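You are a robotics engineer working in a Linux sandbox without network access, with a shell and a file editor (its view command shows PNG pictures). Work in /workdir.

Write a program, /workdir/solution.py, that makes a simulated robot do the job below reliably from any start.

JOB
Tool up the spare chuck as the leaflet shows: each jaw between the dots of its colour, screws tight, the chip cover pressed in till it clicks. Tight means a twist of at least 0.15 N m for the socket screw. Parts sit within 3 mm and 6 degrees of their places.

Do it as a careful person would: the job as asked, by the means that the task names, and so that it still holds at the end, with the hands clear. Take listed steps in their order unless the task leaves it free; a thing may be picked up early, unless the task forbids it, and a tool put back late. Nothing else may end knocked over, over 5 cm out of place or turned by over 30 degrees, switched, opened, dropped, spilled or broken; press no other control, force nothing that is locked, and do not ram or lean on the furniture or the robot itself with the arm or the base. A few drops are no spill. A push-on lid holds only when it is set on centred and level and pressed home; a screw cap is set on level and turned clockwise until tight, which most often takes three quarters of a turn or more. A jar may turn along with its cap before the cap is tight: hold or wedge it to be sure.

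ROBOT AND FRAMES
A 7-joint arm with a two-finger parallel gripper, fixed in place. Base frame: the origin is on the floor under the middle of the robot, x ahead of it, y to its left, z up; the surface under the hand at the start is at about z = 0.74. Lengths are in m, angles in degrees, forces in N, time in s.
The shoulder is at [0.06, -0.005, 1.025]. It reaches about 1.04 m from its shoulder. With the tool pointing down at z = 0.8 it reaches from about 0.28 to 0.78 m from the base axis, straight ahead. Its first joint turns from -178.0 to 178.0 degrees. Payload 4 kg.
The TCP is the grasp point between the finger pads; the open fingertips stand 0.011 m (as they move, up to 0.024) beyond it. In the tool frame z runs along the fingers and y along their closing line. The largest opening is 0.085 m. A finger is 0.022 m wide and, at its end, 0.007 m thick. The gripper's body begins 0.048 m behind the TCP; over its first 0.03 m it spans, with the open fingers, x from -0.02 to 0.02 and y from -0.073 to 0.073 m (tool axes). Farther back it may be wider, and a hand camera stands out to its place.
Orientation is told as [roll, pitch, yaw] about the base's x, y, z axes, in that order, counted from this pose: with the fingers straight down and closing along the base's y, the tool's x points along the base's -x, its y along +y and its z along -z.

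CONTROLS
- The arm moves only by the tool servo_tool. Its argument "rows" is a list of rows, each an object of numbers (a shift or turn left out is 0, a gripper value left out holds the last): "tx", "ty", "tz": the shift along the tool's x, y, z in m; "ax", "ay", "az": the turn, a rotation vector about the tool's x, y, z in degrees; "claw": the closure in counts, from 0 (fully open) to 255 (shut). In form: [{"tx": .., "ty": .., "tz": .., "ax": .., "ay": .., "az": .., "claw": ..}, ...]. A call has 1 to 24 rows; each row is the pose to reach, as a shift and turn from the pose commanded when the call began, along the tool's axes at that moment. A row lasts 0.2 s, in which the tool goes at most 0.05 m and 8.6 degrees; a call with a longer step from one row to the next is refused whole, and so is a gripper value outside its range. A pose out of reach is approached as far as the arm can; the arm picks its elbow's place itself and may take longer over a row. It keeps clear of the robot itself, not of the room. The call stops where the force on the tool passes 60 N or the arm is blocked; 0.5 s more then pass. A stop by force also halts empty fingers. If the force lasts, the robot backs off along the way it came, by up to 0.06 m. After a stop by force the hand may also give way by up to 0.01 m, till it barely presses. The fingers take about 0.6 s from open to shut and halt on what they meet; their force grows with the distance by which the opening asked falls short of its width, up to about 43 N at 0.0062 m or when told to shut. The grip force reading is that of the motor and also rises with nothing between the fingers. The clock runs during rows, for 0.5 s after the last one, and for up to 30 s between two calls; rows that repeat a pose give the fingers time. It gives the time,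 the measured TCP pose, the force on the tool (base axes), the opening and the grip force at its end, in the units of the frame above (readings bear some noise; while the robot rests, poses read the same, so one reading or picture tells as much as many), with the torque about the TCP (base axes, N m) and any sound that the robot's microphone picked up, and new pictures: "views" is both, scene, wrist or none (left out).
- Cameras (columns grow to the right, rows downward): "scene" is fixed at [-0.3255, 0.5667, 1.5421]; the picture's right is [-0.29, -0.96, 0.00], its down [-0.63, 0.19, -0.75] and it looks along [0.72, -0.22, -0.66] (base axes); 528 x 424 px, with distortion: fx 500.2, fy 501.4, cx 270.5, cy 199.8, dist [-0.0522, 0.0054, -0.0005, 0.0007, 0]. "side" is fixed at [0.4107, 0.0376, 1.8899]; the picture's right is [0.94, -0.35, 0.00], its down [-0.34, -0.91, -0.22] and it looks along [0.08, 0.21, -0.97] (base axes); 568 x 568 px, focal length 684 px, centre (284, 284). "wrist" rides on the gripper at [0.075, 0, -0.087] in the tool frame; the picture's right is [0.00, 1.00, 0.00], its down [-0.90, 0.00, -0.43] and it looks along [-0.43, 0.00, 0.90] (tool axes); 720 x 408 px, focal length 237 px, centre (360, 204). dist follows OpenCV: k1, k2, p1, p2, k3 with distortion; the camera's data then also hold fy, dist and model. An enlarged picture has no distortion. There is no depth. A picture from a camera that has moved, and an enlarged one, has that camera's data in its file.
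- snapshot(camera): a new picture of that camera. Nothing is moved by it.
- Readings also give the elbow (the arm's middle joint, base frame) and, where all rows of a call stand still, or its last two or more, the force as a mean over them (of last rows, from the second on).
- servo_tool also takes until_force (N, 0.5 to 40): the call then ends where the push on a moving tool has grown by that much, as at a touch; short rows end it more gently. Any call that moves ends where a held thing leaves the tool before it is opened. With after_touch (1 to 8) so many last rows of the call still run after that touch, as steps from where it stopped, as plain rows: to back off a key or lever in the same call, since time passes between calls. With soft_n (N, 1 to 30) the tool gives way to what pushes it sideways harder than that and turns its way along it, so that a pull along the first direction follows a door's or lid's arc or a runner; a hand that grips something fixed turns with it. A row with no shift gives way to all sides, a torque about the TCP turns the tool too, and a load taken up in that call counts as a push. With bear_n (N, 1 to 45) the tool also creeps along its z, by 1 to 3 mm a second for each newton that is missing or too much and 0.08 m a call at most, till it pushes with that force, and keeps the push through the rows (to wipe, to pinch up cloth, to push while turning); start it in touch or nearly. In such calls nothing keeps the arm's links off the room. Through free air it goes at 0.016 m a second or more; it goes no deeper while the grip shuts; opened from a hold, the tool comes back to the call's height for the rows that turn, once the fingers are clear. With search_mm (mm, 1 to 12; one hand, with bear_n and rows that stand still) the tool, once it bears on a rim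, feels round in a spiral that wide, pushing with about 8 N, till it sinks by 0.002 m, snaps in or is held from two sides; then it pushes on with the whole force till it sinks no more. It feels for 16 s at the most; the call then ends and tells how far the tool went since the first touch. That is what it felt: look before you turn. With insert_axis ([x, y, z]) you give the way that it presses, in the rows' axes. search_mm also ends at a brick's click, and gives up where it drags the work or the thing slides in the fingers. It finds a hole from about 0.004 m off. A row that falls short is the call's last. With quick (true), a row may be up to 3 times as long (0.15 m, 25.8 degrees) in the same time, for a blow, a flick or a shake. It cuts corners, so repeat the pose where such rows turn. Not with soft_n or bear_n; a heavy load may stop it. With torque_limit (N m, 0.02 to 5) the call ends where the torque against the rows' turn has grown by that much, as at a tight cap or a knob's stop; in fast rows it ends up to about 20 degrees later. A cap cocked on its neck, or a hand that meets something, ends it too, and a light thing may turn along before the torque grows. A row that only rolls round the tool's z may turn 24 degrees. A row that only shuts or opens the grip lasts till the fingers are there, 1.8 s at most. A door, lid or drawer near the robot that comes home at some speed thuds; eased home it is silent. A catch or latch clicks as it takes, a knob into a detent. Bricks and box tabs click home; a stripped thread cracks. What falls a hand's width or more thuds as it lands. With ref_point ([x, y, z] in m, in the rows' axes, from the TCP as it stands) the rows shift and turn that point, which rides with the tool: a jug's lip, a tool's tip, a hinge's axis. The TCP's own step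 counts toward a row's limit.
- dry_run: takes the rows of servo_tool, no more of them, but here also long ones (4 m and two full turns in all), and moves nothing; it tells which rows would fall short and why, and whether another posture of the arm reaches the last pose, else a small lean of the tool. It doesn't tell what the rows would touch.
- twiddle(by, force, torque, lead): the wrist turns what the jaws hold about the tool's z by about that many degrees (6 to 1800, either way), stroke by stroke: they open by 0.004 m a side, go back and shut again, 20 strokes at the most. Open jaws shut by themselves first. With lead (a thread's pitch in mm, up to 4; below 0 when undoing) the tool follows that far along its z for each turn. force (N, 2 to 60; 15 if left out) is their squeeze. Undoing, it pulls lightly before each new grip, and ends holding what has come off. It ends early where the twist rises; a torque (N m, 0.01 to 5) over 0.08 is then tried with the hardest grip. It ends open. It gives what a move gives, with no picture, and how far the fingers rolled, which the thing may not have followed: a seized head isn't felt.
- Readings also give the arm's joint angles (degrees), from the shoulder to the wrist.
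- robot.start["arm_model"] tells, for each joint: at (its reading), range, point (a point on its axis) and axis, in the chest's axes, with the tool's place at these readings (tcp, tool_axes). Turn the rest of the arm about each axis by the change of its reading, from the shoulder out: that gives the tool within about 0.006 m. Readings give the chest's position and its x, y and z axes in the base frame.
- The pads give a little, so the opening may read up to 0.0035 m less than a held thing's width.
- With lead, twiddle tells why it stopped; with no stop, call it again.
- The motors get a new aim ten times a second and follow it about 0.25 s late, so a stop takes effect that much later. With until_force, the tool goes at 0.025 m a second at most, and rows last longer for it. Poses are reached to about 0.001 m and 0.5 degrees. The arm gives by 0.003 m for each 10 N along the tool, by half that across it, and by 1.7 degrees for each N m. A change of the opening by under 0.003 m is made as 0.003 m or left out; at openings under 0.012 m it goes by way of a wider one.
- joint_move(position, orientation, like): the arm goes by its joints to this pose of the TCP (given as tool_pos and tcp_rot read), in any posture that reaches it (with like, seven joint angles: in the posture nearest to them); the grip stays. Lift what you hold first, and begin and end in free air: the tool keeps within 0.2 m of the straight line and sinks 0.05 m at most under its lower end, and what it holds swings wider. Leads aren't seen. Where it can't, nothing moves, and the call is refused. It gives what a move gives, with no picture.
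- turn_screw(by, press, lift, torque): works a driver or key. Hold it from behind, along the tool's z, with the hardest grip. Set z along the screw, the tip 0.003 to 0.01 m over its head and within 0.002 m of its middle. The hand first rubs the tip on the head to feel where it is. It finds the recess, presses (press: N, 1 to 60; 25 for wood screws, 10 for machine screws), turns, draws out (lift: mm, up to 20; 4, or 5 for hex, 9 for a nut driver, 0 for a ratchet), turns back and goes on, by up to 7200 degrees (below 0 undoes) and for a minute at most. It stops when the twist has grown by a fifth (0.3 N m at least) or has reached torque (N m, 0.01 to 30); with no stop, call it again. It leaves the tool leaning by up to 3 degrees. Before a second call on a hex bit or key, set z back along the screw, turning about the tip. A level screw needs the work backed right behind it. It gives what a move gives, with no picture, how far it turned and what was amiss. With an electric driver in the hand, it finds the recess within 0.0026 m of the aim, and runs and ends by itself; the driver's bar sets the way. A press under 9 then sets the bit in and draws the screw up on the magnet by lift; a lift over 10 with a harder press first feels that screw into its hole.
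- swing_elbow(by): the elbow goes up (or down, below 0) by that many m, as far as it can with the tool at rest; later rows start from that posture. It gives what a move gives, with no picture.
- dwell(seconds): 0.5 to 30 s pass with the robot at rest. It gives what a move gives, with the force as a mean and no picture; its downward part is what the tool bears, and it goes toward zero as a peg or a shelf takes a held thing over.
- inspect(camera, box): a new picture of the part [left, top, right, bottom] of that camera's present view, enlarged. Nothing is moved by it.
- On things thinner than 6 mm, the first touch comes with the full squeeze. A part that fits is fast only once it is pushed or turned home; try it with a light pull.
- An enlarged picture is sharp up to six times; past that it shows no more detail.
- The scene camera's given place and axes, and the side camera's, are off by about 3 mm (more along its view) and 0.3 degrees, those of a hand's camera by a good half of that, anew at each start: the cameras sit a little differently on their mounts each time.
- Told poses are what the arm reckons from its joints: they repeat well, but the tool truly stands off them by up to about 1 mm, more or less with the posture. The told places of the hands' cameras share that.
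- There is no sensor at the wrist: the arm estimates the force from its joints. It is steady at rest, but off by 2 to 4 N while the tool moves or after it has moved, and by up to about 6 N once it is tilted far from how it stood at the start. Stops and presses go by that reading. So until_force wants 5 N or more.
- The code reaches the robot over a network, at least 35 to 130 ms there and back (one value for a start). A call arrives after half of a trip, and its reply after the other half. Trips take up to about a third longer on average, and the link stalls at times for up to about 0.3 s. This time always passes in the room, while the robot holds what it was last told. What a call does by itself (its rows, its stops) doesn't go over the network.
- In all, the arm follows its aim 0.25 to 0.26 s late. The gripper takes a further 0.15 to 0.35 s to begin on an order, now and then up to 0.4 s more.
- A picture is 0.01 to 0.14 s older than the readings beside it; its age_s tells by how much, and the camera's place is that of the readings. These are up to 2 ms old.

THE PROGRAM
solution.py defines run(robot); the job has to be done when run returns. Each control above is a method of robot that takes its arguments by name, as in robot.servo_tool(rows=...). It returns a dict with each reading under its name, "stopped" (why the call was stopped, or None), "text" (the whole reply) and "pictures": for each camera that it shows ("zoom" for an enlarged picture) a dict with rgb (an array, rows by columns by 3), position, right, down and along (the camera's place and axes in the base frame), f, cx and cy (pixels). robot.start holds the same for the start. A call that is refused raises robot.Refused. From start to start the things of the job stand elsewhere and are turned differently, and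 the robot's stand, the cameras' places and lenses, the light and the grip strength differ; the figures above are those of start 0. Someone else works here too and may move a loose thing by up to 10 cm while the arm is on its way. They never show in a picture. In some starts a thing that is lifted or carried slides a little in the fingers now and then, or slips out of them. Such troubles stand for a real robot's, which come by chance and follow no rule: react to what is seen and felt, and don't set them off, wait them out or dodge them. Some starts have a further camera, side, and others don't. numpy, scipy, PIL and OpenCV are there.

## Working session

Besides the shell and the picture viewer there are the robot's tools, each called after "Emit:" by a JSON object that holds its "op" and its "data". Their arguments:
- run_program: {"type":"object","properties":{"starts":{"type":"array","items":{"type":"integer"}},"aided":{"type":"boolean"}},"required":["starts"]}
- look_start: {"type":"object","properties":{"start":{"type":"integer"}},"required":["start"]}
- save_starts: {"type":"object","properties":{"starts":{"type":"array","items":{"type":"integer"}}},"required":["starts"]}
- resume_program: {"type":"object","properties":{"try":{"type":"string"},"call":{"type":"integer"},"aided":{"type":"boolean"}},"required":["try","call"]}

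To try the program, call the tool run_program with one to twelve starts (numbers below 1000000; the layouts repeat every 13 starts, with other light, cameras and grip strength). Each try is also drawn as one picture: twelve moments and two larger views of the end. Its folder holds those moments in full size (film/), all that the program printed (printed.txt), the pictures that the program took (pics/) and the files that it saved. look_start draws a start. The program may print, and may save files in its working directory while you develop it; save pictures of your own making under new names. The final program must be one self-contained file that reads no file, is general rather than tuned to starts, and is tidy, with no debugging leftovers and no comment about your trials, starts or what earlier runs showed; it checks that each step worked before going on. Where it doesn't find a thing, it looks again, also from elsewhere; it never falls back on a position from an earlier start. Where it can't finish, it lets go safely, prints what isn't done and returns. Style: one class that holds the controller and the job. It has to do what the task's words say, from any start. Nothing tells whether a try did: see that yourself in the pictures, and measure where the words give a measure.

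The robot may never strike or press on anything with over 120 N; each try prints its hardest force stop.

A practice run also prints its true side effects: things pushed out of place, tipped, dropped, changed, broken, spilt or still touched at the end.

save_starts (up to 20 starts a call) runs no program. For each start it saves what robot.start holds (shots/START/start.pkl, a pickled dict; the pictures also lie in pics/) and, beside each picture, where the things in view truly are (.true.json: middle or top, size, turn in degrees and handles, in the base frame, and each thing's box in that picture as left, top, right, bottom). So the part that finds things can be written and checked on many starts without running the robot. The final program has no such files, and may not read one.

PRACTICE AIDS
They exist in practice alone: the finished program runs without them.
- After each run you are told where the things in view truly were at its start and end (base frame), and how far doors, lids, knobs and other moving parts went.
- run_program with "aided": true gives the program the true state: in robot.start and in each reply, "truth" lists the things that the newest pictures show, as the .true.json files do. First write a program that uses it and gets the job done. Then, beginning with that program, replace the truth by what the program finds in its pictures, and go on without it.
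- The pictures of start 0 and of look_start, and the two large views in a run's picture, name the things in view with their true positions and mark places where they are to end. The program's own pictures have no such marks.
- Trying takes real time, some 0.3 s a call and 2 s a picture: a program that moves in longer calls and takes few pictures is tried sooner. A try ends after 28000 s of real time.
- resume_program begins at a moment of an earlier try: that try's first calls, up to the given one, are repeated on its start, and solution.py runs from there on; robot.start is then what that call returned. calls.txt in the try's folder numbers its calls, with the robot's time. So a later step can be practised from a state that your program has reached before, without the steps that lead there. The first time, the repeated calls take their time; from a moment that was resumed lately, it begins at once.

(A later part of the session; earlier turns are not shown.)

```bash
cd /workdir && cat src/d_motion.py src/e_plan.py
```

```text
    # ------------------------------------------------------------ the arm

    def read(self, reply):
        self.reply = reply
        self.tool = pose(reply["tool_pos"], *reply["tcp_rot"]) @ TOOL_DOWN
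        return reply

    def joints(self, tools):
        """Joint angles with the elbow on top, for one tool pose or many, and whether the arm is at ease there."""
        upper, fore, hand = self.links
        tools = np.reshape(tools, (-1, 4, 4))
        wrist = tools[:, :3, 3] - hand * tools[:, :3, 2] - self.shoulder
        span = norm(wrist, axis=1)
        bend = np.arccos(((span ** 2 - upper ** 2 - fore ** 2) / (2 * upper * fore)).clip(-1, 1))
        lift = np.arccos(wrist[:, 2] / span) - np.arctan2(fore * np.sin(bend), upper + fore * np.cos(bend))
        base = np.arctan2(wrist[:, 1], wrist[:, 0])
        forearm = Rotation.from_euler("ZY", np.c_[base, lift + bend]).as_matrix()
        rest = forearm.transpose(0, 2, 1) @ tools[:, :3, :3]
        angles = np.degrees(np.c_[base, lift, 0 * base, bend, -np.arctan2(rest[:, 1, 2], rest[:, 0, 2]),
                                  np.arccos(rest[:, 2, 2].clip(-1, 1)), np.arctan2(rest[:, 2, 1], rest[:, 2, 0])])
        low, high = (-165, -100, -1, 20, -100, 18, -160), (165, 110, 1, 138, 100, 110, 160)
        return angles, ((angles > low) & (angles < high)).all(1)

    def posture(self, angles):
        """The tool pose at these joint angles, with the elbow on top."""
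        base, lift, _, bend, roll, nod, turn = angles
        frame = pose(self.shoulder, pitch=lift, yaw=base)
        upper, fore, hand = (length * UP for length in self.links)
        frame = frame @ pose(upper, pitch=bend) @ pose(fore, pitch=nod, yaw=-roll)
        return frame @ pose(hand, yaw=180 - turn)

    def within_reach(self, tool, inward=0.0):
        """The pose, drawn toward the robot by this much, or by as much as the arm needs to reach it."""
        wrist = tool[:3, 3] - self.links[2] * tool[:3, 2] - self.shoulder
        longest = np.sqrt(max(0.04, (0.98 * sum(self.links[:2])) ** 2 - wrist[2] ** 2))
        return shifted(tool, -along(heading(wrist)) * max(inward, norm(wrist[:2]) - longest))

    def send(self, poses, claws=None, start=None, **options):
        """One servo call through these poses. start is the pose last commanded, where that is known."""
        back = inv(self.tool if start is None else start)
        rows = [dict(zip(("tx", "ty", "tz", "ax", "ay", "az"), np.r_[step[:3, 3], turn_of(step)].tolist()))
                for step in back @ np.array(poses)]
        for index, counts in (claws or {}).items():
            rows[index]["claw"] = counts
        return self.read(self.robot.servo_tool(rows=rows, **options))

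    def follow(self, corners, step=0.045, opening=None, **options):
        """Moves along straight lines through these poses and comes to rest. False if it was stopped."""
        path, start = [self.tool], self.tool
        for corner in corners:
            first = path[-1]
            move = inv(first) @ corner
            count = int(max(norm(move[:3, 3]) / step, norm(turn_of(move)) / 8.3)) + 1
            path += [first @ twisted(move[:3, 3] * k / count, turn_of(move) * k / count) for k in range(1, count + 1)]
        path = path[1:] + path[-1:]
        for index in range(0, len(path), 21):
            stretch = path[index:index + 21]
            if self.send(stretch, None if opening is None else {0: claw(opening)}, start, **options)["stopped"]:
                return False
            start = stretch[-1]
        return True

    def set_fingers(self, opening):
        return self.read(self.robot.servo_tool(rows=[{"claw": claw(opening)}]))["opening"]

    def ease(self):
        """Takes the push off whatever the tool bears on."""
        for _ in range(3):
            push = self.reply["wrist_force"][2]
            if push < 6:
                return
            self.follow([shifted(self.tool, UP * min(0.008, (push - 2) * 0.4 * MM))])

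    # ------------------------------------------------------------ keeping clear

    @staticmethod
    def room(tool, boxes, things):
        """The gap between the hand's boxes and some placed shapes, up to 0.03 m."""
        centres, halves = boxes.mean(1), np.ptp(boxes, axis=1) / 2
        corners = apply(tool, box_corners(boxes))
        gap = 0.03
        for form, at in things:
            into_hand = inv(tool) @ at
            near = norm((np.abs(apply(into_hand, form.middle) - centres) - halves).clip(0), axis=1) < form.radius + gap
            if near.any():
                points = apply(into_hand, form.points)[:, None]
                gap = min(gap, (np.abs(points - centres[near]) - halves[near]).max(2).min(),
                          distance(form, apply(inv(at), corners[near].reshape(-1, 3))).min())
        return gap

    def burden(self, opening=None):
        """The boxes of the hand and of what it holds."""
        boxes = hand_boxes(self.reply["opening"] if opening is None else opening)
        if self.held is None:
            return boxes
        corners = apply(self.held.hold, self.held.form.every)
        return np.vstack([boxes, [(corners.min(0), corners.max(0))]])

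    def route(self, goal, boxes):
        """Poses that lead to the goal: up, across on a way that is free of the known things, and down."""
        things = self.obstacles()
        corners = box_corners(boxes).reshape(-1, 3)
        best = (-1, None)
        for level, inward in sorted(product((0.06, 0.09, 0.115, 0.14, 0.18, 0.29), (0, 0.08, 0.16)), key=sum):
            ends = [self.within_reach(shifted(end, UP * max(0, self.bench + level - apply(end, corners)[:, 2].min())),
                                      inward) for end in (self.tool, goal)]
            first, last = self.joints(ends)[0]
            first[6] += 360 * round((self.reply["joint angles"][6] - first[6]) / 360)
            fine = [self.posture(first + (last - first) * share) for share in np.linspace(0, 1, 9)]
            steps = [inv(a) @ b for a, b in zip(fine, fine[1:])]
            count = int(8 * max(max(norm(step[:3, 3]) / 0.042, norm(turn_of(step)) / 7.9) for step in steps)) + 1
            path = []
            for share in np.linspace(0, 1, count + 1):
                tool = self.posture(first + (last - first) * share)
                tool[2, 3] = (1 - share) * ends[0][2, 3] + share * ends[1][2, 3]
                tool[2, 3] += max(0, self.bench + level - apply(tool, corners)[:, 2].min())
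                path.append(self.within_reach(tool))
            gap = min(self.room(tool, boxes, things) for tool in path)
            for end, top in ((self.tool, path[0]), (goal, path[-1])):
                legs = [shifted(end, (top - end)[:3, 3] * share) for share in (0.15, 0.3, 0.5, 0.75)]
                if min(self.room(tool, boxes, things) for tool in legs) < min(0.004, self.room(end, boxes, things) - MM):
                    gap = min(gap, 0)
            best = max(best, (gap, path), key=lambda option: option[0])
            if gap > 0.018:
                break
        if best[0] < 0.003:
            raise RuntimeError("there is no free way for the hand")
        moves = [tool for tool, before in zip(best[1], [self.tool] + best[1]) if np.abs(tool - before).max() > MM]
        return moves + [goal]

    def go(self, goal, opening=None):
        """Travels to a pose in free air."""
        wrist = self.tool[:3, 3] - self.links[2] * self.tool[:3, 2] - self.shoulder
        if abs((self.reply["elbow"] - self.shoulder) @ along(heading(wrist) + 90)) > 0.07:
            self.read(self.robot.swing_elbow(by=0.3))
        widest = None if opening is None else max(opening, self.reply["opening"])
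        arrived = self.follow(self.route(goal, self.burden(widest)), 0.025 if self.held else 0.045, opening)
        self.check_hold()
        if not arrived or norm((self.tool - goal)[:3, 3]) > 0.015 or norm(turn_of(inv(goal) @ self.tool)) > 5:
            raise RuntimeError("the arm did not arrive: " + str(self.reply["stopped"]))

    def align(self, goal, point):
        """Brings a point that rides with the tool exactly to its place, taking up the joints' play from one side."""
        lead = 0.002 * along(heading(goal[:3, 3] - self.shoulder) + 90) + 0.005 * UP
        self.follow([shifted(goal, lead)])
        for share in (0.5, 0):
            self.follow([shifted(self.tool, apply(goal, point) + share * lead - apply(self.tool, point))])

    # ------------------------------------------------------------ looking

    def picture(self, box):
        reply = self.robot.inspect(camera="wrist", box=[int(side) for side in box])
        return self.develop(reply["pictures"]["zoom"], self.tool, self.reply["opening"])

    def look(self, point, radius):
        """An enlarged picture of what lies within a radius of a point."""
        local = apply(inv(self.tool @ self.mount), point)
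        half = np.clip(CAMERA_FOCAL * radius / local[2], 34, 204) * CAMERA_SIZE / CAMERA_SIZE[1]
        centre = np.clip(local[:2] / local[2] * CAMERA_FOCAL + CAMERA_SIZE / 2, half, CAMERA_SIZE - half)
        return self.picture(np.r_[centre - half, centre + half])

    def view_from(self, point, height, yaw, offset=0.03):
        """Moves to where the camera sees a point from above, with the hand turned as near to this yaw as it can."""
        boxes, things = hand_boxes(FULL_OPENING), self.obstacles()
        for turn, rise in product(sorted(range(-180, 180, 20), key=abs), (0, 0.06, 0.14)):
            tool = pose(point + (height + rise) * UP, yaw=yaw + turn) @ TOOL_DOWN @ pose((-offset, 0, 0))
            tool = self.within_reach(tool)
            if self.joints(tool)[1][0] and self.room(tool, boxes, things) > 0.02:
                return self.go(tool, FULL_OPENING)
        raise RuntimeError("there is no place to look from")

    def yaw(self):
        """The hand's present turn about the vertical."""
        return heading(self.tool[:3, 1]) - 90

    def circle_chuck(self, radius=0.115):
        """Pictures of the chuck from all round."""
        centre, views = self.chuck[:3, 3], []
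        for index, turn in enumerate(range(-150, 151, 60)):
            self.view_from(centre, 0.1 + 0.03 * (index % 2), heading(centre - self.shoulder) + 180 + turn, 0.055)
            views.append(self.look(centre - 0.01 * UP, radius))
        return views

    def circle_point(self, point):
        """Pictures of the bench round a point, from three sides."""
        point, views = np.r_[point[:2], self.bench + 0.02], []
        for turn in (-110, 0, 110):
            self.view_from(point, 0.15, heading(point - self.shoulder) + 180 + turn, 0.04)
            views.append(self.look(point, 0.11))
        return views

    def sweep(self, azimuths, radius=0.58):
        """Pictures of the bench from a high arc round the robot."""
        views = []
        for azimuth in azimuths:
            place = np.r_[self.shoulder[:2], self.bench + 0.31] + radius * along(azimuth)
            self.go(self.within_reach(pose(place, yaw=azimuth - 90) @ TOOL_DOWN), FULL_OPENING)
            views.append(self.picture((130, 0, 630, 283)))
        return views

    def review(self, views):
        """Brings the list of loose parts up to date with some pictures; returns the parts that they show."""
        found = []
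        for part in sorted((part for view in views for part in self.detect(view)), key=lambda part: -part.score):
            if all(norm(middle(part) - middle(other)) > 0.014 + 0.012 * (part.form is KEY) * (other.form is POST)
                   for other in found):
                found.append(part)
        blockers = self.obstacles(loose=False)

        def gone(part):
            if any(norm(middle(part) - middle(other)) < 0.014 for other in found):
                return True
            shows = [view for view in views if self.in_sight(view, apply(part.at, part.form.every), blockers).all()]
            return any(view.colours["wood"][self.silhouette(view, [(part.form, part.at)])].mean() > 0.9
                       for view in shows)
        self.loose = found + [part for part in self.loose if not gone(part)]
        return found

    def survey(self):
        """Finds the chuck, the other fixed things and the parts, and calibrates the camera on the chuck."""
        scene = self.robot.start["pictures"]["scene"]
        watched = scene["position"] + scene["along"] * (BENCH - scene["position"][2]) / scene["along"][2]
        azimuths = heading(watched - self.shoulder) + np.arange(-48, 49, 16)
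        azimuths = azimuths[::-1] if heading(self.tool[:3, 3]) > azimuths.mean() else azimuths
        views = self.sweep(azimuths)
        found = self.spot_chuck(views)
        if not found:
            views = self.sweep(range(-120, 121, 16), 0.55)
            found = self.spot_chuck(views)
        if not found:
            raise RuntimeError("the chuck was not found")
        self.chuck, self.stations = found
        self.fixtures = self.find_fixtures(views)
        self.bare_views = self.circle_chuck()
        for _ in range(2):
            self.chuck, share = self.fit(self.bare_views, CHUCK, self.chuck, (2, 2, 1.5, 0, 0, 1), self.chuck,
                                         calibrate=True)
        if share < 0.25:
            raise RuntimeError("the chuck could not be measured")
        self.bench = self.chuck[2, 3] - 0.07
        self.fixtures, self.spots = self.find_fixtures(views), self.find_spots(views)
        self.review(views)

    # ------------------------------------------------------------ choosing a grasp

    @staticmethod
    def closing_lines(at, axis):
        """The directions in which the fingers may close on an axis of a part; nearly level ones are made level."""
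        if axis is not None:
            lines = [at[:3, axis]]
        elif lean(at) < 15:
            lines = [at[:3, :3] @ along(angle) for angle in range(0, 180, 15)]
        else:
            level = along(heading(at[:3, 2]) + 90)
            lines = [Rotation.from_rotvec(roll * at[:3, 2], degrees=True).apply(level) for roll in (0, 25, -25)]
        return [along(heading(line)) if abs(line[2]) < 0.17 else line for line in lines if abs(line[2]) < 0.7]

    def grasps(self, part):
        """Ways to take a part as it lies: (cost, tool pose, width, the spot pinched in the part's frame)."""
        floor = apply(part.at, part.form.every)[:, 2].min() + 1.4 * MM
        for rank, (axis, width, first, last, reaches) in enumerate(KINDS[part.kind].grips):
            face = np.array(list(product(*(np.unique(np.linspace(*ends, 7)) for ends in zip(first, last))))) * MM
            points, width = apply(part.at, face), width * MM
            slides = [0] if axis is None and lean(part.at) < 15 else np.arange(-3, 4) * 3.5 * MM
            for line, side, tilt in product(self.closing_lines(part.at, axis), (1, -1), TILTS):
                frame = pose(points.mean(0), roll=np.degrees(np.arcsin(side * line[2])), yaw=heading(side * line) - 90)
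                frame = frame @ pose(pitch=180 + tilt)
                across, _, deep = apply(inv(frame), points).T
                height = frame[2, 3] - floor - PAD * abs(frame[2, 0]) - (width / 2 + 0.007) * abs(line[2])
                for (order, reach), slide in product(enumerate(reaches), slides):
                    depth = min(deep.min() + reach * MM, (height + slide * frame[2, 0] - order * MM) / -frame[2, 2])
                    bite = np.minimum(depth - deep, PAD - np.abs(across - slide)) / MM
                    if bite.max() > 3.6:
                        cost = (10 * rank + 7 * order + 0.4 * abs(tilt) + 2 * abs(slide) / MM + 50 * abs(line[2])
                                + 10 * max(0, 6 - bite.max()))
                        tool = shifted(frame, frame[:3, :3] @ (slide, 0, depth - fingertip(width)))
                        yield cost, tool, width, face[bite > 0].mean(0)

    def grasp_room(self, part, tool, width):
        """The cost of a grasp's tightness, and the opening to come in with; an endless cost if it is blocked."""
        others, tip = self.obstacles(but=part), fingertip(width)
        if apply(tool, box_corners(hand_boxes(width)))[..., 2].min() < self.bench + MM:
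            return np.inf, None
        for extra, spare in ((0, 0.012), (12, 0.006)):
            boxes = hand_boxes(width + spare, tip)
            gap = self.room(tool, boxes, others)
            if gap < MM or self.room(tool, boxes, [(part.form, part.at)]) < MM:
                continue
            ways = [tool @ pose((0, 0, -back)) for back in (0.015, 0.04, 0.08)]
            ways += [shifted(tool, UP * rise) for rise in (0.015, 0.035)]
            gap = min(gap, *(self.room(way, boxes, others) for way in ways))
            if gap > MM:
                return extra + 4 * max(0, 6 - gap / MM), width + spare
        return np.inf, None

    def release_room(self, part, place, hold, width):
        """The cost of letting a part go at a place, and how far above it that must be; endless if it cannot be."""
        boxes, others = hand_boxes(width + 0.005, fingertip(width)), self.obstacles(but=part)
        on_bench = not self.on_chuck(place) and self.holder_hole(place[:3, 3], MM) is None
        for drop in range(0, 1 + (6 if on_bench else KINDS[part.kind].drop), 3):
            tool = shifted(place @ inv(hold), drop * MM * UP)
            gap = apply(tool, box_corners(boxes))[..., 2].min() - self.bench
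            for rise in (0, 0.015, 0.04):
                gap = min(gap, self.room(shifted(tool, UP * rise), boxes, others)) if gap > 0.8 * MM else gap
            if gap > 0.8 * MM:
                return 3 * max(0, 4 - gap / MM) + 4 * drop, drop * MM
        return np.inf, 0

    def plan(self, part, places, suits=lambda place: True):
        """The best grasp that takes a part from where it lies to one of these poses that suits, or None."""
        grasps = list(self.grasps(part)) if places else []
        if not grasps:
            return None
        costs, tools, widths, spots = map(np.array, zip(*grasps))
        angles, fine = self.joints(tools)
        lifted, backed = tools.copy(), tools @ pose((0, 0, -0.08))
        lifted[:, 2, 3] += 0.035
        fine &= self.joints(lifted)[1] & self.joints(backed)[1]
        costs = costs + 0.04 * np.abs(angles[:, 6] - self.reply["joint angles"][6])
        for before in self.failed:
            likeness = np.abs((tools[:, :3, :3] * before[:3, :3]).sum(1)).min(1)
            costs += 30 * (likeness > 0.99) * (norm((tools - before)[:, :3, 3], axis=1) < 0.02)
        same = [pose(part.form.middle, *turn) @ pose(-part.form.middle) for turn in KINDS[part.kind].same]
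        seats = np.array([place @ turn for place in places for turn in same])
        holds = inv(part.at) @ tools
        picks, drops = np.nonzero(fine[:, None] & (holds[:, :3, 2] @ seats[:, 2, :3].T < -0.45)
                                  & (np.abs(holds[:, :3, 1] @ seats[:, 2, :3].T) < 0.3))
        goals = seats[drops] @ holds[picks]
        if not len(goals):
            return None
        raised = goals.copy()
        raised[:, 2, 3] += 0.04
        there, fine = self.joints(goals)
        tilts = np.degrees(np.arccos(-goals[:, 2, 2].clip(-1, 1)))
        totals = (costs[picks] + 0.8 * tilts + 1.5 * (tilts - 44).clip(0)
                  + 0.04 * np.abs(there[:, 6] - angles[picks, 6]) + 0.3 * (45 - there[:, 3]).clip(0))
        totals[~(fine & self.joints(raised)[1])] = np.inf
        best, taking, leaving, suiting = Record(cost=np.inf), {}, {}, {}
        for index in np.argsort(totals):
            if totals[index] >= best.cost or len(taking) + len(leaving) > (500 if best.cost < np.inf else 2500):
                break
            pick, seat, which = picks[index], seats[drops[index]], drops[index] // len(same)
            if pick not in taking:
                taking[pick] = self.grasp_room(part, tools[pick], widths[pick])
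            cost = totals[index] + taking[pick][0]
            if cost < best.cost and suiting.get(which, True):
                key = (goals[index].round(4) + 0.0).tobytes()
                if key not in leaving:
                    leaving[key] = self.release_room(part, seat, holds[pick], widths[pick])[0]
                if cost + leaving[key] < best.cost and which not in suiting:
                    suiting[which] = suits(places[which])
                if cost + leaving[key] < best.cost and suiting[which]:
                    best = Record(cost=cost + leaving[key], part=part, tool=tools[pick], width=widths[pick],
                                  spot=spots[pick], opening=taking[pick][1], place=seat)
        return best if best.cost < np.inf else None

    def free_spots(self, part):
        """A few spots on the bench, well clear of everything else and not far from the part."""
        others = self.obstacles(but=part)

        def merit(spot):
            gap = min(distance(form, apply(inv(at), [spot + 0.01 * UP]))[0] for form, at in others)
            return min(gap, 0.09) - 0.1 * norm(spot - middle(part)) if gap > 0.045 else -1
        spots = []
        for spot in sorted(self.spots, key=merit, reverse=True):
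            if merit(spot) > -1 and all(norm(spot - other) > 0.09 for other in spots):
                spots.append(spot)
        return spots[:3]

    def detour(self, part, seat):
        """A grasp that takes a part to a place from which it gets to its seat more easily, or None."""
        rests, spots = KINDS[part.kind].rests, self.free_spots(part)

        def places(rest):
            turns = 1 if KINDS[part.kind].same is ANY_YAW and rest[1] == 0 else 8
            return [pose(spot, yaw=45 * turn) @ resting(part.form, *rest) for spot in spots for turn in range(turns)]

        def leads_on(place, goals):
            at, part.at = part.at, place
            plan = self.plan(part, goals)
            part.at = at
            return plan is not None
        if part.form is SCREW:
            ready = [pose(hole) for hole in self.holder_holes()
                     if all(norm((other.at[:3, 3] - hole)[:2]) > 0.03 for other in self.loose)]
        else:
            ready = places(rests[0])
        plan = self.plan(part, ready, lambda place: leads_on(place, [seat]))
        for rest in rests:
            if plan is None:
                plan = self.plan(part, places(rest), lambda place: leads_on(place, [seat] + ready))
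        return plan

    def best_plan(self, parts, seat, near=None):
        """The best way to get one of these parts to a seat, straight or by a detour; None if there is none."""
        for planner in (lambda part: self.plan(part, [seat]), lambda part: self.detour(part, seat)):
            plans = [plan for part in parts if (plan := planner(part))]
            if plans:
                return min(plans, key=lambda plan: plan.cost - 40 * plan.part.score
                           + (0 if near is None else 500 * norm(middle(plan.part) - near)))
        return None
```

```bash
cd /workdir && cat src/f_hands.py src/g_job.py
```

```text
    # ------------------------------------------------------------ picking up

    def choose(self, kind, seat):
        """The grasp for the handiest loose part of a kind; looks first for one that has gone missing."""
        if kind in self.missing or not self.stock(kind):
            self.search(kind, self.missing.pop(kind, None))
        parts = sorted(self.stock(kind), key=lambda part: -part.score)[:4]
        if plan := self.best_plan(parts, seat):
            return plan
        if parts:
            self.miss(parts[0], middle(parts[0]))
        raise RuntimeError("it cannot be taken as it lies" if parts else "it was not found")

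    def fetch(self, kind, seat):
        """Looks closely at a part, grips it and lifts it. Returns the pose to which it is to be brought."""
        plan = self.choose(kind, seat)
        for _ in range(4):
            part, point = plan.part, middle(plan.part)
            self.go(plan.tool @ pose((0, 0, -0.08)), plan.opening)
            if part.astray:
                return self.grip(plan)
            seen = [other for other in self.review([self.look(point, 0.055)]) if other.kind == kind]
            if all(norm(middle(other) - point) > 0.02 for other in seen):
                self.failed.append(plan.tool)
                self.miss(part, point)
                seen = []
            plan = self.best_plan(seen, seat, point)
            if plan is None:
                plan = self.choose(kind, seat)
                continue
            step = inv(self.tool) @ plan.tool
            if norm(middle(plan.part) - point) < 0.02 and norm(step[:2, 3]) < 0.02 and norm(turn_of(step)) < 25:
                return self.grip(plan)
        raise RuntimeError("it could not be seen well enough to take it")

    def grip(self, plan):
        """Comes down on a part, with a last look on the way, shuts the fingers on it and lifts it."""
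        part, above = plan.part, plan.tool @ pose((0, 0, -0.065))
        hold = inv(plan.tool) @ part.at
        self.follow([above], opening=plan.opening)
        self.follow([plan.tool @ pose((0, 0, -0.03))], 0.005, until_force=12)
        view = self.look(middle(part), part.form.radius + 0.012)
        blockers = self.obstacles(but=part)
        at, share = self.fit([view], part.form, part.at, (1, 1, 0, 0, 0, 2), blockers=blockers)
        if share < 0.15 or self.colour_share([view], part, at, blockers) < 0.3:
            self.back_out(plan, above, "it is no longer where it was")
        self.follow([at @ inv(hold)], 0.005, until_force=12)
        if self.tool[2, 3] - (at @ inv(hold))[2, 3] > 0.003:
            self.back_out(plan, above, "the fingers do not get round it")
        self.ease()
        if not -0.0045 < self.set_fingers(0) - plan.width < 0.0025:
            self.back_out(plan, above, "the fingers did not get hold of it")
        part.hold = shifted(hold, (inv(self.tool) @ at - hold)[:3, 3] * (1, 0, 1))
        part.at, part.width, part.spot = at, plan.width, plan.spot
        self.held = part
        self.loose = [other for other in self.loose if other is not part]
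        self.follow([shifted(self.tool, 0.035 * UP)], 0.012)
        self.check_hold()
        return plan.place

    def back_out(self, plan, above, reason):
        """Gives a pick up."""
        self.set_fingers(plan.opening)
        self.follow([above])
        self.failed.append(plan.tool)
        self.miss(plan.part, middle(plan.part))
        raise RuntimeError(reason)

    def check_hold(self):
        """Raises if the held part has left the fingers, and notes where to look for it."""
        if self.held is not None and self.reply["opening"] < self.held.width - 0.0055:
            self.miss(self.held, self.tool[:3, 3])
            self.held = None
            raise RuntimeError("it slipped out of the fingers")

    # ------------------------------------------------------------ putting in

    def measure_hold(self):
        """Sees how the held part really sits in the fingers: as it was taken, or slid down in them."""
        part, blockers = self.held, self.obstacles(loose=False)
        at = self.tool @ part.hold
        view = self.look(apply(at, part.form.middle), 0.7 * part.form.radius + 0.016)
        axes = self.tool @ pose(apply(part.hold, part.spot))
        down = -(UP + at[:3, :3] @ part.at[2, :3])
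        down /= norm(down)
        fits = [self.fit([view], part.form, at, (1, 0.3, 0.4, 0.5, 1.5, 0.5), axes, blockers)]
        for slide in (0.003, 0.006, 0.009):
            slid, share = self.fit([view], part.form, shifted(at, slide * down), (1.2, 0.3, 1.2, 0.5, 3, 0.5),
                                   shifted(axes, slide * down), blockers)
            fits.append((slid, share - 0.04))
        at, share = max(fits, key=lambda fit: fit[1])
        if share > 0.2:
            part.hold = inv(self.tool) @ at

    def measure_seat(self, place):
        """A seat in the chuck or the holder as the camera sees it from here, which takes the arm's errors out."""
        part = self.held
        form, at, slack = CHUCK, self.chuck, (0.7, 0.7, 0.2, 0, 0, 0.2)
        if not self.on_chuck(place):
            form, at, slack = HOLDER, next(at for form, at in self.fixtures if form is HOLDER), (2, 2, 0, 0, 0, 1)
        view = self.look(place[:3, 3] + 0.01 * UP, 0.06)
        blockers = [(other.form, other.at) for other in self.fitted()] + [(part.form, self.tool @ part.hold)]
        seen, share = self.fit([view], form, at, slack, pose(place[:3, 3]), blockers)
        return seen @ inv(at) @ place if share > 0.2 else place

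    def on_chuck(self, at):
        return norm((at - self.chuck)[:2, 3]) < 0.085

    def aim(self, place):
        """The tool pose at which the held part is let go at a place; a round part keeps its turn."""
        part = self.held
        if KINDS[part.kind].same is ANY_YAW:
            place = place @ pose(yaw=turn_of(inv(place) @ self.tool @ part.hold)[2])
        return shifted(place @ inv(part.hold), UP * self.release_room(part, place, part.hold, part.width)[1])

    def insert(self, place):
        """Brings the held part over its seat and slides it in, feeling for the hole if it catches."""
        part = self.held
        stroke = KINDS[part.kind].stroke * MM
        self.go(shifted(place @ inv(part.hold), (stroke + 0.018) * UP))
        self.measure_hold()
        place = self.measure_seat(place)
        goal = self.aim(place)
        drop = (goal @ part.hold - place)[2, 3]
        self.align(shifted(goal, (stroke - drop + 0.003) * UP), part.hold[:3, 3])

        def left():
            self.check_hold()
            return (self.tool @ part.hold - place)[2, 3] - drop
        for feel in (False, False, True, True):
            self.ease()
            if feel:
                self.read(self.robot.servo_tool(rows=[{}] * 3, bear_n=10, search_mm=4,
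                                                insert_axis=(-self.tool[2, :3]).tolist()))
            else:
                self.follow([shifted(self.tool, -left() * UP)], 0.004, until_force=8)
            if left() > 0.003:
                self.measure_hold()
            if left() < 0.003 + 0.001 * (part.form is COVER):
                return
        raise RuntimeError("it does not go in")

    def set_down(self, place):
        """Puts the held part on the bench or into the holder, to take it anew."""
        if self.held.form is SCREW and self.holder_hole(place[:3, 3], 2 * MM) is not None:
            self.insert(place)
        else:
            self.go(shifted(place @ inv(self.held.hold), 0.025 * UP))
            self.measure_hold()
            goal = self.aim(place)
            self.follow([shifted(goal, 0.008 * UP)])
            self.follow([shifted(self.tool, (goal - self.tool)[2, 3] * UP)], 0.003, until_force=6)
            self.check_hold()
        part = self.let_go()
        part.at, part.astray = place, self.on_chuck(place)
        self.loose.append(part)

    def press_home(self):
        """Presses the held cover down until it clicks."""
        for force in (30, 36, 42):
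            reply = self.read(self.robot.servo_tool(rows=[{}] * 15, bear_n=force,
                                                    insert_axis=(-self.tool[2, :3]).tolist()))
            if "snap" in reply["text"] or "click" in reply["text"]:
                return
        raise RuntimeError("it did not click")

    def let_go(self):
        """Opens the fingers a little and lifts them off the part, which is returned."""
        part, self.held = self.held, None
        self.ease()
        self.set_fingers(part.width + 0.005)
        self.follow([shifted(self.tool, 0.04 * UP)], 0.015)
        return part

    def fit_part(self, step):
        """Takes a part of the step's kind, puts it into its seat and sees that it sits."""
        for _ in range(4):
            place = self.fetch(step.kind, step.at)
            if self.on_chuck(place):
                break
            self.set_down(place)
        else:
            raise RuntimeError("it could not be brought into a handy position")
        self.insert(place)
        if step.form is COVER:
            self.press_home()
        self.let_go()
        if not self.sits(step):
            self.miss(step, middle(step))
            raise RuntimeError("it does not sit in its place")
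        step.placed = True

    # ------------------------------------------------------------ tightening

    def work_head(self, grip, *moves):
        """One call round a screw's head. A move is an angle to turn to, or "open" or "shut" for the fingers."""
        start, angles, claws = grip.axis @ pose(yaw=grip.angle) @ grip.hand, [], {}
        for move in moves:
            if move in ("open", "shut"):
                claws[len(angles)] = claw(HEAD_ROOM if move == "open" else 0)
                angles.append(grip.angle)
            else:
                angles += list(np.linspace(grip.angle, move, int(abs(move - grip.angle) / 20) + 2)[1:])
                grip.angle = move
        poses = [grip.axis @ pose(yaw=angle) @ grip.hand for angle in angles]
        if self.send(poses, claws, start, quick=True)["stopped"]:
            raise RuntimeError("turning was stopped: " + self.reply["stopped"])
        return self.reply

    def head_stands(self, grip):
        """Makes a stroke in short turns, and tells whether the head stood still and pried the fingers apart."""
        widths = [self.work_head(grip, "open", SWING, "shut")["opening"]]
        widths += [self.work_head(grip, angle)["opening"] for angle in np.linspace(SWING, -SWING, 5)[1:]]
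        return max(widths - np.minimum.accumulate(widths)) > 0.4 * MM

    def twist_at(self, grip, angle):
        """The twist that the screw bears when the fingers have turned on it to this angle."""
        self.work_head(grip, "open", min(angle + 16, SWING + 2), "shut")
        loaded = self.work_head(grip, angle)["ft_torque"][2]
        self.set_fingers(HEAD_ROOM)
        return loaded - self.reply["ft_torque"][2]

    def tighten(self, screw):
        """Runs a screw down with the fingers, in short strokes beside the jaw's step, until it is tight."""
        axis = screw.station @ pose((0.066, 0, 0.0293 + fingertip(0.013)))
        hands = [pose((0.0045, 0, 0), yaw=yaw) @ TOOL_DOWN for yaw in (0, 180)]
        hand = min(hands, key=lambda hand: abs(self.joints(axis @ hand)[0][0, 6]))
        self.go(shifted(axis @ hand, 0.03 * UP), HEAD_ROOM + 0.002)
        self.align(shifted(axis @ hand, 0.016 * UP), inv(hand)[:3, 3])
        self.follow([shifted(self.tool, UP * (axis - self.tool)[2, 3])], 0.004, until_force=12)
        if (self.tool - axis)[2, 3] > 0.002:
            raise RuntimeError("the fingers do not get round the screw's head")
        grip, strokes = Record(axis=axis, hand=hand, angle=0), ["open", SWING, "shut", -SWING] * 3
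        while screw.strokes < 33 or not self.head_stands(grip):
            if screw.strokes > 70:
                screw.strokes = 33
                raise RuntimeError("the screw turns without getting tight")
            self.work_head(grip, *strokes)
            screw.strokes += 3
        screw.at = screw.station @ pose((0.066, 0, 0.003))
        for _ in range(4):
            self.work_head(grip, *strokes)
            best = max(np.linspace(SWING - 6, -SWING - 1, 6), key=lambda angle: self.twist_at(grip, angle))
            if np.mean([self.twist_at(grip, best) for _ in range(4)]) >= TIGHT:
                break
        else:
            raise RuntimeError("the screw does not take the twist")
        self.work_head(grip, "open", 0)
        self.follow([shifted(self.tool, 0.035 * UP)], 0.015)
        if not self.sits(screw):
            raise RuntimeError("the screw's head does not lie on the jaw")

    # ------------------------------------------------------------ checking and searching

    def fitted(self):
        return [step for step in self.steps if step.placed]

    def stock(self, kind):
        return [part for part in self.loose if part.kind == kind]

    def miss(self, part, point):
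        """Notes that a part has to be looked for round a point."""
        self.loose = [other for other in self.loose if other is not part]
        self.missing[part.kind] = point.copy()

    def shows(self, step, views):
        """Whether these pictures show a step's part in its seat."""
        blockers = [(CHUCK, self.chuck)] + [(other.form, other.at) for other in self.fitted() if other is not step]
        at, share = self.fit(views, step.form, step.at, (1.2, 1.2, 0, 0, 0, 1.5), blockers=blockers)
        return (share > 0.25 and norm(apply(at, step.form.middle) - middle(step)) < 0.0017
                and self.colour_share(views, step, at, blockers) > 0.6)

    def sits(self, step):
        """Looks from above, if need be from several sides, whether a step's part is in its seat."""
        yaw = self.yaw()
        for turn in (0, 70, -70):
            self.view_from(middle(step), 0.1, yaw + turn, 0.01)
            if self.shows(step, [self.look(middle(step), 0.7 * step.form.radius + 0.018)]):
                return True
        return False

    def audit(self):
        """Checks that all that was fitted still sits, and whether the part in hand has fallen into its seat."""
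        views = self.circle_chuck()
        for step in self.steps:
            covered = step.form is KEY and any(jaw.form is JAW and jaw.station is step.station for jaw in self.fitted())
            if step.placed and not covered and not self.shows(step, views) and not self.sits(step):
                step.placed = step.done = False
                self.miss(step, middle(step))
        step = next((step for step in self.steps if not step.done), None)
        if step and not step.placed and step.form is not COVER and self.shows(step, views) and self.sits(step):
            step.placed = True
            self.missing.pop(step.kind, None)

    def lacking(self, kind):
        """How many parts of a kind are still needed beyond those whose place is known."""
        return sum(step.kind == kind and not step.placed for step in self.steps) - len(self.stock(kind))

    def comb(self, enough):
        """Sweeps the bench again, on one arc after another, until enough is found."""
        centre = heading(self.chuck[:3, 3] - self.shoulder)
        for radius in (0.5, 0.62, 0.42):
            if not enough():
                self.review(self.sweep(centre + np.arange(-64, 65, 16) + 80 * (0.58 - radius), radius))

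    def search(self, kind, point):
        """Looks for a part of this kind: round the point where it was last, on the chuck and all over the bench."""
        target = max(0, self.lacking(kind) - 1)
        looks = [self.circle_chuck]
        if point is not None:
            looks.insert(int(norm((point - self.chuck[:3, 3])[:2]) < 0.12), lambda: self.circle_point(point))
        for take in looks:
            views = take()
            self.review(views)
            if self.lacking(kind) > target:
                self.hunt(kind, views)
            if self.lacking(kind) <= target:
                return
        self.comb(lambda: self.lacking(kind) <= target)

    def hunt(self, kind, views):
        pass

    # ------------------------------------------------------------ the job

    def list_steps(self):
        """The parts to fit, in the leaflet's order; of three alike, the one with the farthest seat comes first."""
        stations = {colour: self.chuck @ pose(yaw=angle) for colour, angle in self.stations.items()}
        groups = [[("chip cover", "chip cover", self.chuck)]]
        groups += [[(f"{word} ({colour})", f"{colour} jaw" if word == "jaw" else word, station)
                    for colour, station in stations.items()] for word in ("jaw key", "jaw", "screw", "stop post")]
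        for group in groups:
            steps = [Record(name=name, kind=kind, form=KINDS[kind].form, station=station, placed=False, done=False,
                            at=station @ KINDS[kind].seat, strokes=0, failures=0) for name, kind, station in group]
            self.steps += sorted(steps, key=lambda step: -norm(step.at[:3, 3] - self.shoulder))

    def do(self, step):
        if not step.placed:
            step.at, step.strokes = step.station @ KINDS[step.kind].seat, 0
            self.fit_part(step)
        if step.form is SCREW:
            self.tighten(step)
        step.done = True

    def get_clear(self):
        """Frees the hand: lowers a held part onto what is under it, lets go and rises."""
        if self.held is not None:
            self.follow([shifted(self.tool, UP * (self.bench - self.tool[2, 3]))], 0.005, until_force=8)
            self.miss(self.held, self.tool[:3, 3])
            self.let_go()
        elif self.reply["grip_force"] > 10:
            self.set_fingers(self.reply["opening"] + 0.007)
        self.follow([self.within_reach(shifted(self.tool, 0.03 * UP))], 0.015)

    def recover(self):
        """After a mishap: puts a held part back, gets the hand clear and checks the chuck if it was near."""
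        near = self.steps and norm((self.tool - self.chuck)[:2, 3]) < 0.15
        if self.held is not None:
            try:
                self.follow([self.within_reach(shifted(self.tool, 0.03 * UP))], 0.012)
                self.check_hold()
                self.set_down(self.held.at)
            except RuntimeError as trouble:
                print(f"putting it back: {trouble}")
        self.get_clear()
        if near:
            self.audit()

    def work(self):
        """Does the steps in order, each again if it goes wrong, and checks the whole at the end."""
        start, check = (Record(name=name, failures=0) for name in ("finding the chuck", "the last check"))
        step, troubled, checked = start, False, False
        while step.failures < 9 and not checked:
            try:
                if troubled:
                    self.recover()
                    troubled = False
                step = next((step for step in self.steps if not step.done), check if self.steps else start)
                if step is start:
                    self.survey()
                    self.list_steps()
                    self.comb(lambda: max(map(self.lacking, KINDS)) <= 0)
                elif step is check:
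                    self.audit()
                    checked = all(step.done for step in self.steps)
                    check.failures += 3
                else:
                    self.do(step)
            except (RuntimeError, self.robot.Refused) as trouble:
                print(f"{step.name}: {trouble}")
                step.failures, troubled = step.failures + 1, True
        self.get_clear()
        undone = [step.name for step in self.steps if not step.done] if self.steps else [start.name]
        print("Not done: " + ", ".join(undone) if undone else "The chuck is tooled up.")


def run(robot):
    ChuckSetter(robot).work()
```

```bash
cd /workdir && cat src/z_dev.py build.py off.py; cat fails.py; cat seg.sh; ls
```

```text
# ================================================================ development layer
import sys, pickle, time, traceback, os
np.set_printoptions(precision=4, suppress=True, linewidth=200)
DEV = __DEV__
FORMS = {id(v): k for k, v in list(globals().items()) if isinstance(v, Record) and hasattr(v, "planes")}


class Spy:
    def __init__(self, robot):
        self.inner, self.start, self.Refused, self.n, self.t = robot, robot.start, robot.Refused, DEV.get("call", 0), 0.0
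        self.truth = robot.start.get("truth", [])
        self.log = open("trace.txt", "w", buffering=1)
        self.peak = 0

    def __getattr__(self, name):
        def call(**kw):
            self.n += 1
            try:
                r = getattr(self.inner, name)(**kw)
            except self.Refused as e:
                print(self.n, name, "REFUSED", e, file=self.log)
                raise
            self.t = r.get("time", self.t)
            if r.get("truth"):
                self.truth = r["truth"]
            short = {k: (len(v) if k == "rows" else v) for k, v in kw.items() if k not in ("insert_axis", "like")}
            extra = [l for l in r.get("text", "").split("\n") if not l.startswith(("time", "tool_pos", "tcp_rot", "wrist_force", "ft_torque", "opening", "grip_force", "joint", "elbow", "chest", "truth"))]
            print(self.n, name, short, "t", r.get("time"), np.round(r.get("tool_pos", []), 4), np.round(r.get("tcp_rot", []), 1), "F", r.get("wrist_force"), "Tz", r.get("ft_torque", [0, 0, 0])[2], "op", r.get("opening"), "g", r.get("grip_force"), "STOP " + str(r["stopped"]) if r.get("stopped") else "", " ".join(extra)[:200] if name != "inspect" else "", "q", np.round(r.get("joint angles", [])).astype(int), file=self.log)
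            return r
        return call


def short(a):
    if isinstance(a, np.ndarray):
        if a.shape == (4, 4):
            return "<%s %s>" % (np.round(a[:3, 3], 4), np.round(Rotation.from_matrix(a[:3, :3]).as_euler("xyz", degrees=True), 1))
        return str(np.round(a, 4))
    if isinstance(a, Record):
        if hasattr(a, "planes"):
            return FORMS.get(id(a), "?")
        if hasattr(a, "name"):
            return a.name
        if hasattr(a, "kind"):
            return "%s@%s/l%d/s%.2f" % (a.kind, np.round(middle(a), 4), lean(a.at), getattr(a, "score", 0))
        if hasattr(a, "tool") and hasattr(a, "part"):
            return "plan(%s cost %.0f tilt %.0f open %.3f tool %s)" % (short(a.part), a.cost, lean(a.tool), a.opening, short(a.tool))
        return "view"
    if isinstance(a, (list, tuple)):
        return "[" + ", ".join(short(x) for x in a) + "]"
    return "%.3f" % a if isinstance(a, float) else str(a)


class Dev(ChuckSetter):
    depth = 0

    def say(self, *a):
        print("%4d %6.1f %s" % (self.robot.n, self.robot.t, "  " * self.depth), *a)

    def picture(self, box):
        reply = self.robot.inspect(camera="wrist", box=[int(side) for side in box])
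        pic = reply["pictures"]["zoom"]
        view = self.develop(pic, self.tool, self.reply["opening"])
        view.rgb, view.n = pic["rgb"], self.robot.n
        small = {k: v for k, v in pic.items() if k != "rgb"}
        small["png"] = cv2.imencode(".png", pic["rgb"])[1]
        with open("views.pkl", "ab") as f:
            pickle.dump(dict(n=view.n, pic=small, tool=self.tool, opening=self.reply["opening"], mount=self.mount, truth=self.robot.truth,
                             who=[fr.name for fr in traceback.extract_stack() if fr.name != "outer"][-6:-1], state=self.state()), f)
        return view

    def draw(self, view, things, tag, blockers=()):
        im = view.rgb[..., ::-1].copy()
        for form, at in things:
            for u, w in self.project(view, self.outline(view, form, at, blockers)[0]):
                cv2.circle(im, (int(u * 16), int(w * 16)), 14, (0, 255, 0), -1, cv2.LINE_AA, 4)
        os.makedirs("ov", exist_ok=True)
        cv2.imwrite("ov/%04d_%s.jpg" % (view.n, tag), im)

    def fit(self, views, form, guess, slack, axes=None, blockers=(), calibrate=False):
        at, share = super().fit(views, form, guess, slack, axes, blockers, calibrate)
        who = sys._getframe(1).f_code.co_name
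        if who not in ("confirm", "<listcomp>", "best_fit", "spot_chuck"):
            ax = pose(apply(guess, form.middle)) if axes is None else axes
            move = inv(ax) @ at @ inv(guess) @ ax
            self.say("fit", who, FORMS.get(id(form)), "share %.2f" % share, "mm", np.round(move[:3, 3] * 1000, 2), "deg", np.round(turn_of(move), 2))
            if who != "hunt": self.draw(views[0], [(form, at)], who + "_" + FORMS.get(id(form), ""), blockers)
        return at, share

    def detect(self, view):
        parts = super().detect(view)
        self.draw(view, [(p.form, p.at) for p in parts], "detect")
        return parts

    def state(self):
        def pack(p):
            return None if p is None else dict(vars(p), form=FORMS[id(p.form)])
        d = {k: v for k, v in vars(self).items() if k not in ("robot", "reply", "tool", "depth", "bare_views")}
        d["bare"] = [v.n for v in self.bare_views]
        for k in ("steps", "loose"):
            d[k] = [pack(p) for p in d[k]]
        d["held"] = pack(d["held"])
        d["fixtures"] = [(FORMS[id(f)], at) for f, at in d["fixtures"]]
        return d

    def restore(self, d):
        def unpack(p):
            return None if p is None else Record(**dict(p, form=globals()[p["form"]]))
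        d = dict(d)
        d.pop("bare")
        for k in ("steps", "loose"):
            d[k] = [unpack(p) for p in d[k]]
        d["held"] = unpack(d["held"])
        d["fixtures"] = [(globals()[f], at) for f, at in d["fixtures"]]
        vars(self).update(d)
        for e in pickle.loads(DEV["bare"]) if DEV.get("bare") else []:
            self.bare_views.append(self.develop(dict(e["pic"], rgb=cv2.imdecode(e["pic"]["png"], 1)), e["tool"], e["opening"]))
            self.bare_views[-1].n = e["n"]

    def do(self, step):
        with open("states.pkl", "ab") as f:
            pickle.dump((self.robot.n, step.name, self.state()), f)
        return super().do(step)

    def colour_share(self, *a):
        share = super().colour_share(*a)
        self.say("colour %.2f" % share)
        return share

    if DEV.get("notight"):
        def tighten(self, screw, *a):
            pass


def traced(name):
    inner = getattr(Dev, name)

    def outer(self, *a, **k):
        self.say(">", name, *[short(x) for x in a if not callable(x)][:3])
        self.depth += 1
        t0 = time.process_time()
        try:
            r = inner(self, *a, **k)
        except Exception as e:
            self.depth -= 1
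            self.say("! FAIL", name, repr(e))
            raise
        self.depth -= 1
        if r is not None:
            self.say("<", name, short(r)[:900], "cpu %.1f" % (time.process_time() - t0))
        return r
    setattr(Dev, name, outer)


for _n in __TRACED__:
    if hasattr(Dev, _n):
        traced(_n)


def run(robot):
    real = sys.stdout
    sys.stdout = open("out.txt", "w", buffering=1)
    try:
        job = Dev(Spy(robot))
        if DEV.get("state"):
            job.restore(pickle.loads(DEV["state"]))
        exec(DEV.get("code", "job.work()"), dict(globals(), job=job))
        print("END", job.robot.n, job.robot.t)
    except BaseException:
        traceback.print_exc(file=sys.stdout)
    sys.stdout = real
    lines = open("out.txt").read().split("\n")
    print("\n".join(l[:150] for l in lines if l and not l[:4].strip().isdigit())[-700:])
"""build.py final | dev [notight] [code=...] [state=runs/X:call]"""
import sys,pickle
def records(path):
    with open(path,'rb') as f:
        while True:
            try: yield pickle.load(f)
            except EOFError: return
if __name__=='__main__':
    src=''.join(open(f'/workdir/src/{f}.py').read() for f in 'a_geometry b_kinds c_vision d_motion e_plan f_hands g_job'.split())
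    if sys.argv[1]=='dev':
        D={}
        for a in sys.argv[2:]:
            k,_,v=a.partition('='); D[k]=v or True
        if 'codefile' in D: D['code']=open(D.pop('codefile')).read()
        if 'state' in D:
            run,call=D['state'].split(':'); D['call']=int(call)
            st=[s for n,name,s in records(run+'/states.pkl') if n<=int(call)][-1]; D['state']=pickle.dumps(st)
            if 'bare' in D:
                import cv2
                B=[e for e in records((run if D['bare'] is True else D['bare'])+'/views.pkl') if e['n'] in st['bare']]
                D['bare']=pickle.dumps([dict(n=e['n'],tool=e['tool'],opening=e['opening'],pic=dict(e['pic'],png=cv2.imencode('.jpg',cv2.imdecode(e['pic']['png'],1),[1,96])[1])) for e in B])
        T='survey review choose grip insert press_home let_go sits do tighten recover set_down search audit hunt head_stands twist_at shows'.split()
        src+=open('/workdir/src/z_dev.py').read().replace('__DEV__',repr(D)).replace('__TRACED__',repr(T))
    compile(src,'s','exec'); open('/workdir/solution.py','w').write(src); print(len(src.split('\n')),'lines')
import pickle,sys,time,numpy as np,cv2
from mont import mont
np.set_printoptions(precision=3,suppress=True,linewidth=200)
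def load(files='a_geometry b_kinds c_vision d_motion e_plan f_hands g_job'):
    g={}; exec(compile(''.join(open(f'/workdir/src/{f}.py').read() for f in files.split()),'prog','exec'),g); return g
globals().update(load())
def blank():
    s=ChuckSetter.__new__(ChuckSetter); s.mount=CAMERA_MOUNT; s.wood=np.array([.28,-.38,4.75]); s.bench=BENCH; s.fixtures=[]; s.steps=[]; s.loose=[]; s.shoulder=np.array([.06,0,1.025]); return s
def viewof(s,e,opening=.085):
    T=np.eye(4); T[:3,:3]=e['R']; T[:3,3]=e['p']; v=s.develop(e['pic'],T,opening); v.rgb=e['pic']['rgb']; return v
def overlay(s,v,things,blockers=(),k=1):
    im=cv2.resize(v.rgb[...,::-1],None,fx=k,fy=k,interpolation=cv2.INTER_CUBIC).copy()
    for f,at in things:
        for u,w in (s.project(v,s.outline(v,f,at,blockers)[0])+.5)*k-.5: cv2.circle(im,(int(u*16),int(w*16)),12,(0,255,0),-1,cv2.LINE_AA,4)
    return im
NAME={'jaw key':'jaw key','top jaw':'jaw','stop post':'stop post','socket screw':'screw','chip cover':'chip cover'}
from build import records
S0=pickle.load(open('/workdir/shots/0/start.pkl','rb'))
class R0: start=S0
def replay(run,call=10**9):
    """A controller in the state of the last step begun at or before the call, and the run's pictures by call number."""
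    import glob
    run=glob.glob(f'/workdir/runs/{run}')[0]
    return restore([x for n,_,x in records(run+'/states.pkl') if n<=call][-1]),{e['n']:e for e in records(run+'/views.pkl')}
def restore(d):
    s=ChuckSetter(R0); d=dict(d)
    un=lambda p: None if p is None else Record(**dict(p,form=globals()[p['form']]))
    for k in ('steps','loose'): d[k]=[un(p) for p in d[k]]
    d['held']=un(d['held']); d['fixtures']=[(globals()[f],at) for f,at in d['fixtures']]; vars(s).update(d)
    return s
def vw(s,e):
    pic=dict(e['pic'],rgb=cv2.imdecode(e['pic']['png'],1)); v=s.develop(pic,e['tool'],e['opening']); v.rgb=pic['rgb']; return v
PAL=dict(red=(0,0,255),orange=(0,128,255),blue=(255,0,0),yellow=(0,255,255),dark=(60,0,60),grey=(200,200,200),wood=(40,80,120),paper=(255,255,255))
def masks(v):
    im=np.zeros_like(v.rgb); im[:]=(0,90,0)
    for c in ('wood','paper','grey','dark','red','orange','blue','yellow'): im[v.colours[c]]=PAL[c]
    return im
def show(ps): return [(p.kind,middle(p).round(4).tolist(),round(lean(p.at)),round(p.match,2),round(p.share,2)) for p in ps]
import sys,glob,re
for d in sorted(glob.glob(f'/workdir/runs/{sys.argv[1]}*'),key=lambda d:int(d.split('start')[1].split('_')[0])):
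    try: L=open(d+'/out.txt').read().split('\n')
    except FileNotFoundError: continue
    out=[]; last=None
    for l in L:
        if l[:4].strip().isdigit(): last=l[:4].strip()
        elif l and not l.startswith((' ','Trace')):
            if out and out[-1][1]==l[:90]: out[-1][0]+=','+last
            else: out.append([last,l[:90]])
    T=open(d+'/trace.txt').read()
    print(d.split('/')[-1],'searches',[l.split()[0] for l in T.split('\n') if 'search_mm' in l])
    for n,l in out: print('    ',n,l)
#!/bin/bash
# seg.sh run from to [o|t]
d=$(ls -d /workdir/runs/$1)
if [ "$4" != t ]; then awk -v a=$2 -v b=$3 '$1+0>=a && $1+0<=b' $d/out.txt | grep -v -e '> review' -e '> sits' -e '> fetch' -e '< fetch' -e '> choose' -e '> fit_part' -e '< fit_part' -e '< attempt' -e '> let_go' -e '< grip' | sed -e 's/  */ /g' | cut -c1-${W:-200}; fi
if [ "$4" != o ]; then awk -v a=$2 -v b=$3 '$1+0>=a && $1+0<=b' $d/trace.txt | grep -v inspect | sed -e "s/servo_tool //; s/'//g; s/  */ /g; s/mean force: [^]]*]//; s/the force on the tool changed by as much as was asked.*/FORCE/" | cut -c1-${W:-200}; fi
base.py
build.py
c1.py
colstat.py
ed.py
exp1.py
fails.py
fit0.py
meas.py
mont.py
o1.txt
o2.txt
off.py
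pics
runs
seg.sh
shots
solution.py
src
src_013
start0
t1.py
t10.py
t11.py
t2.py
t3.py
t4.py
t5.py
t6.py
t7.py
t8.py
t9.py
truth.py
tw.py
```

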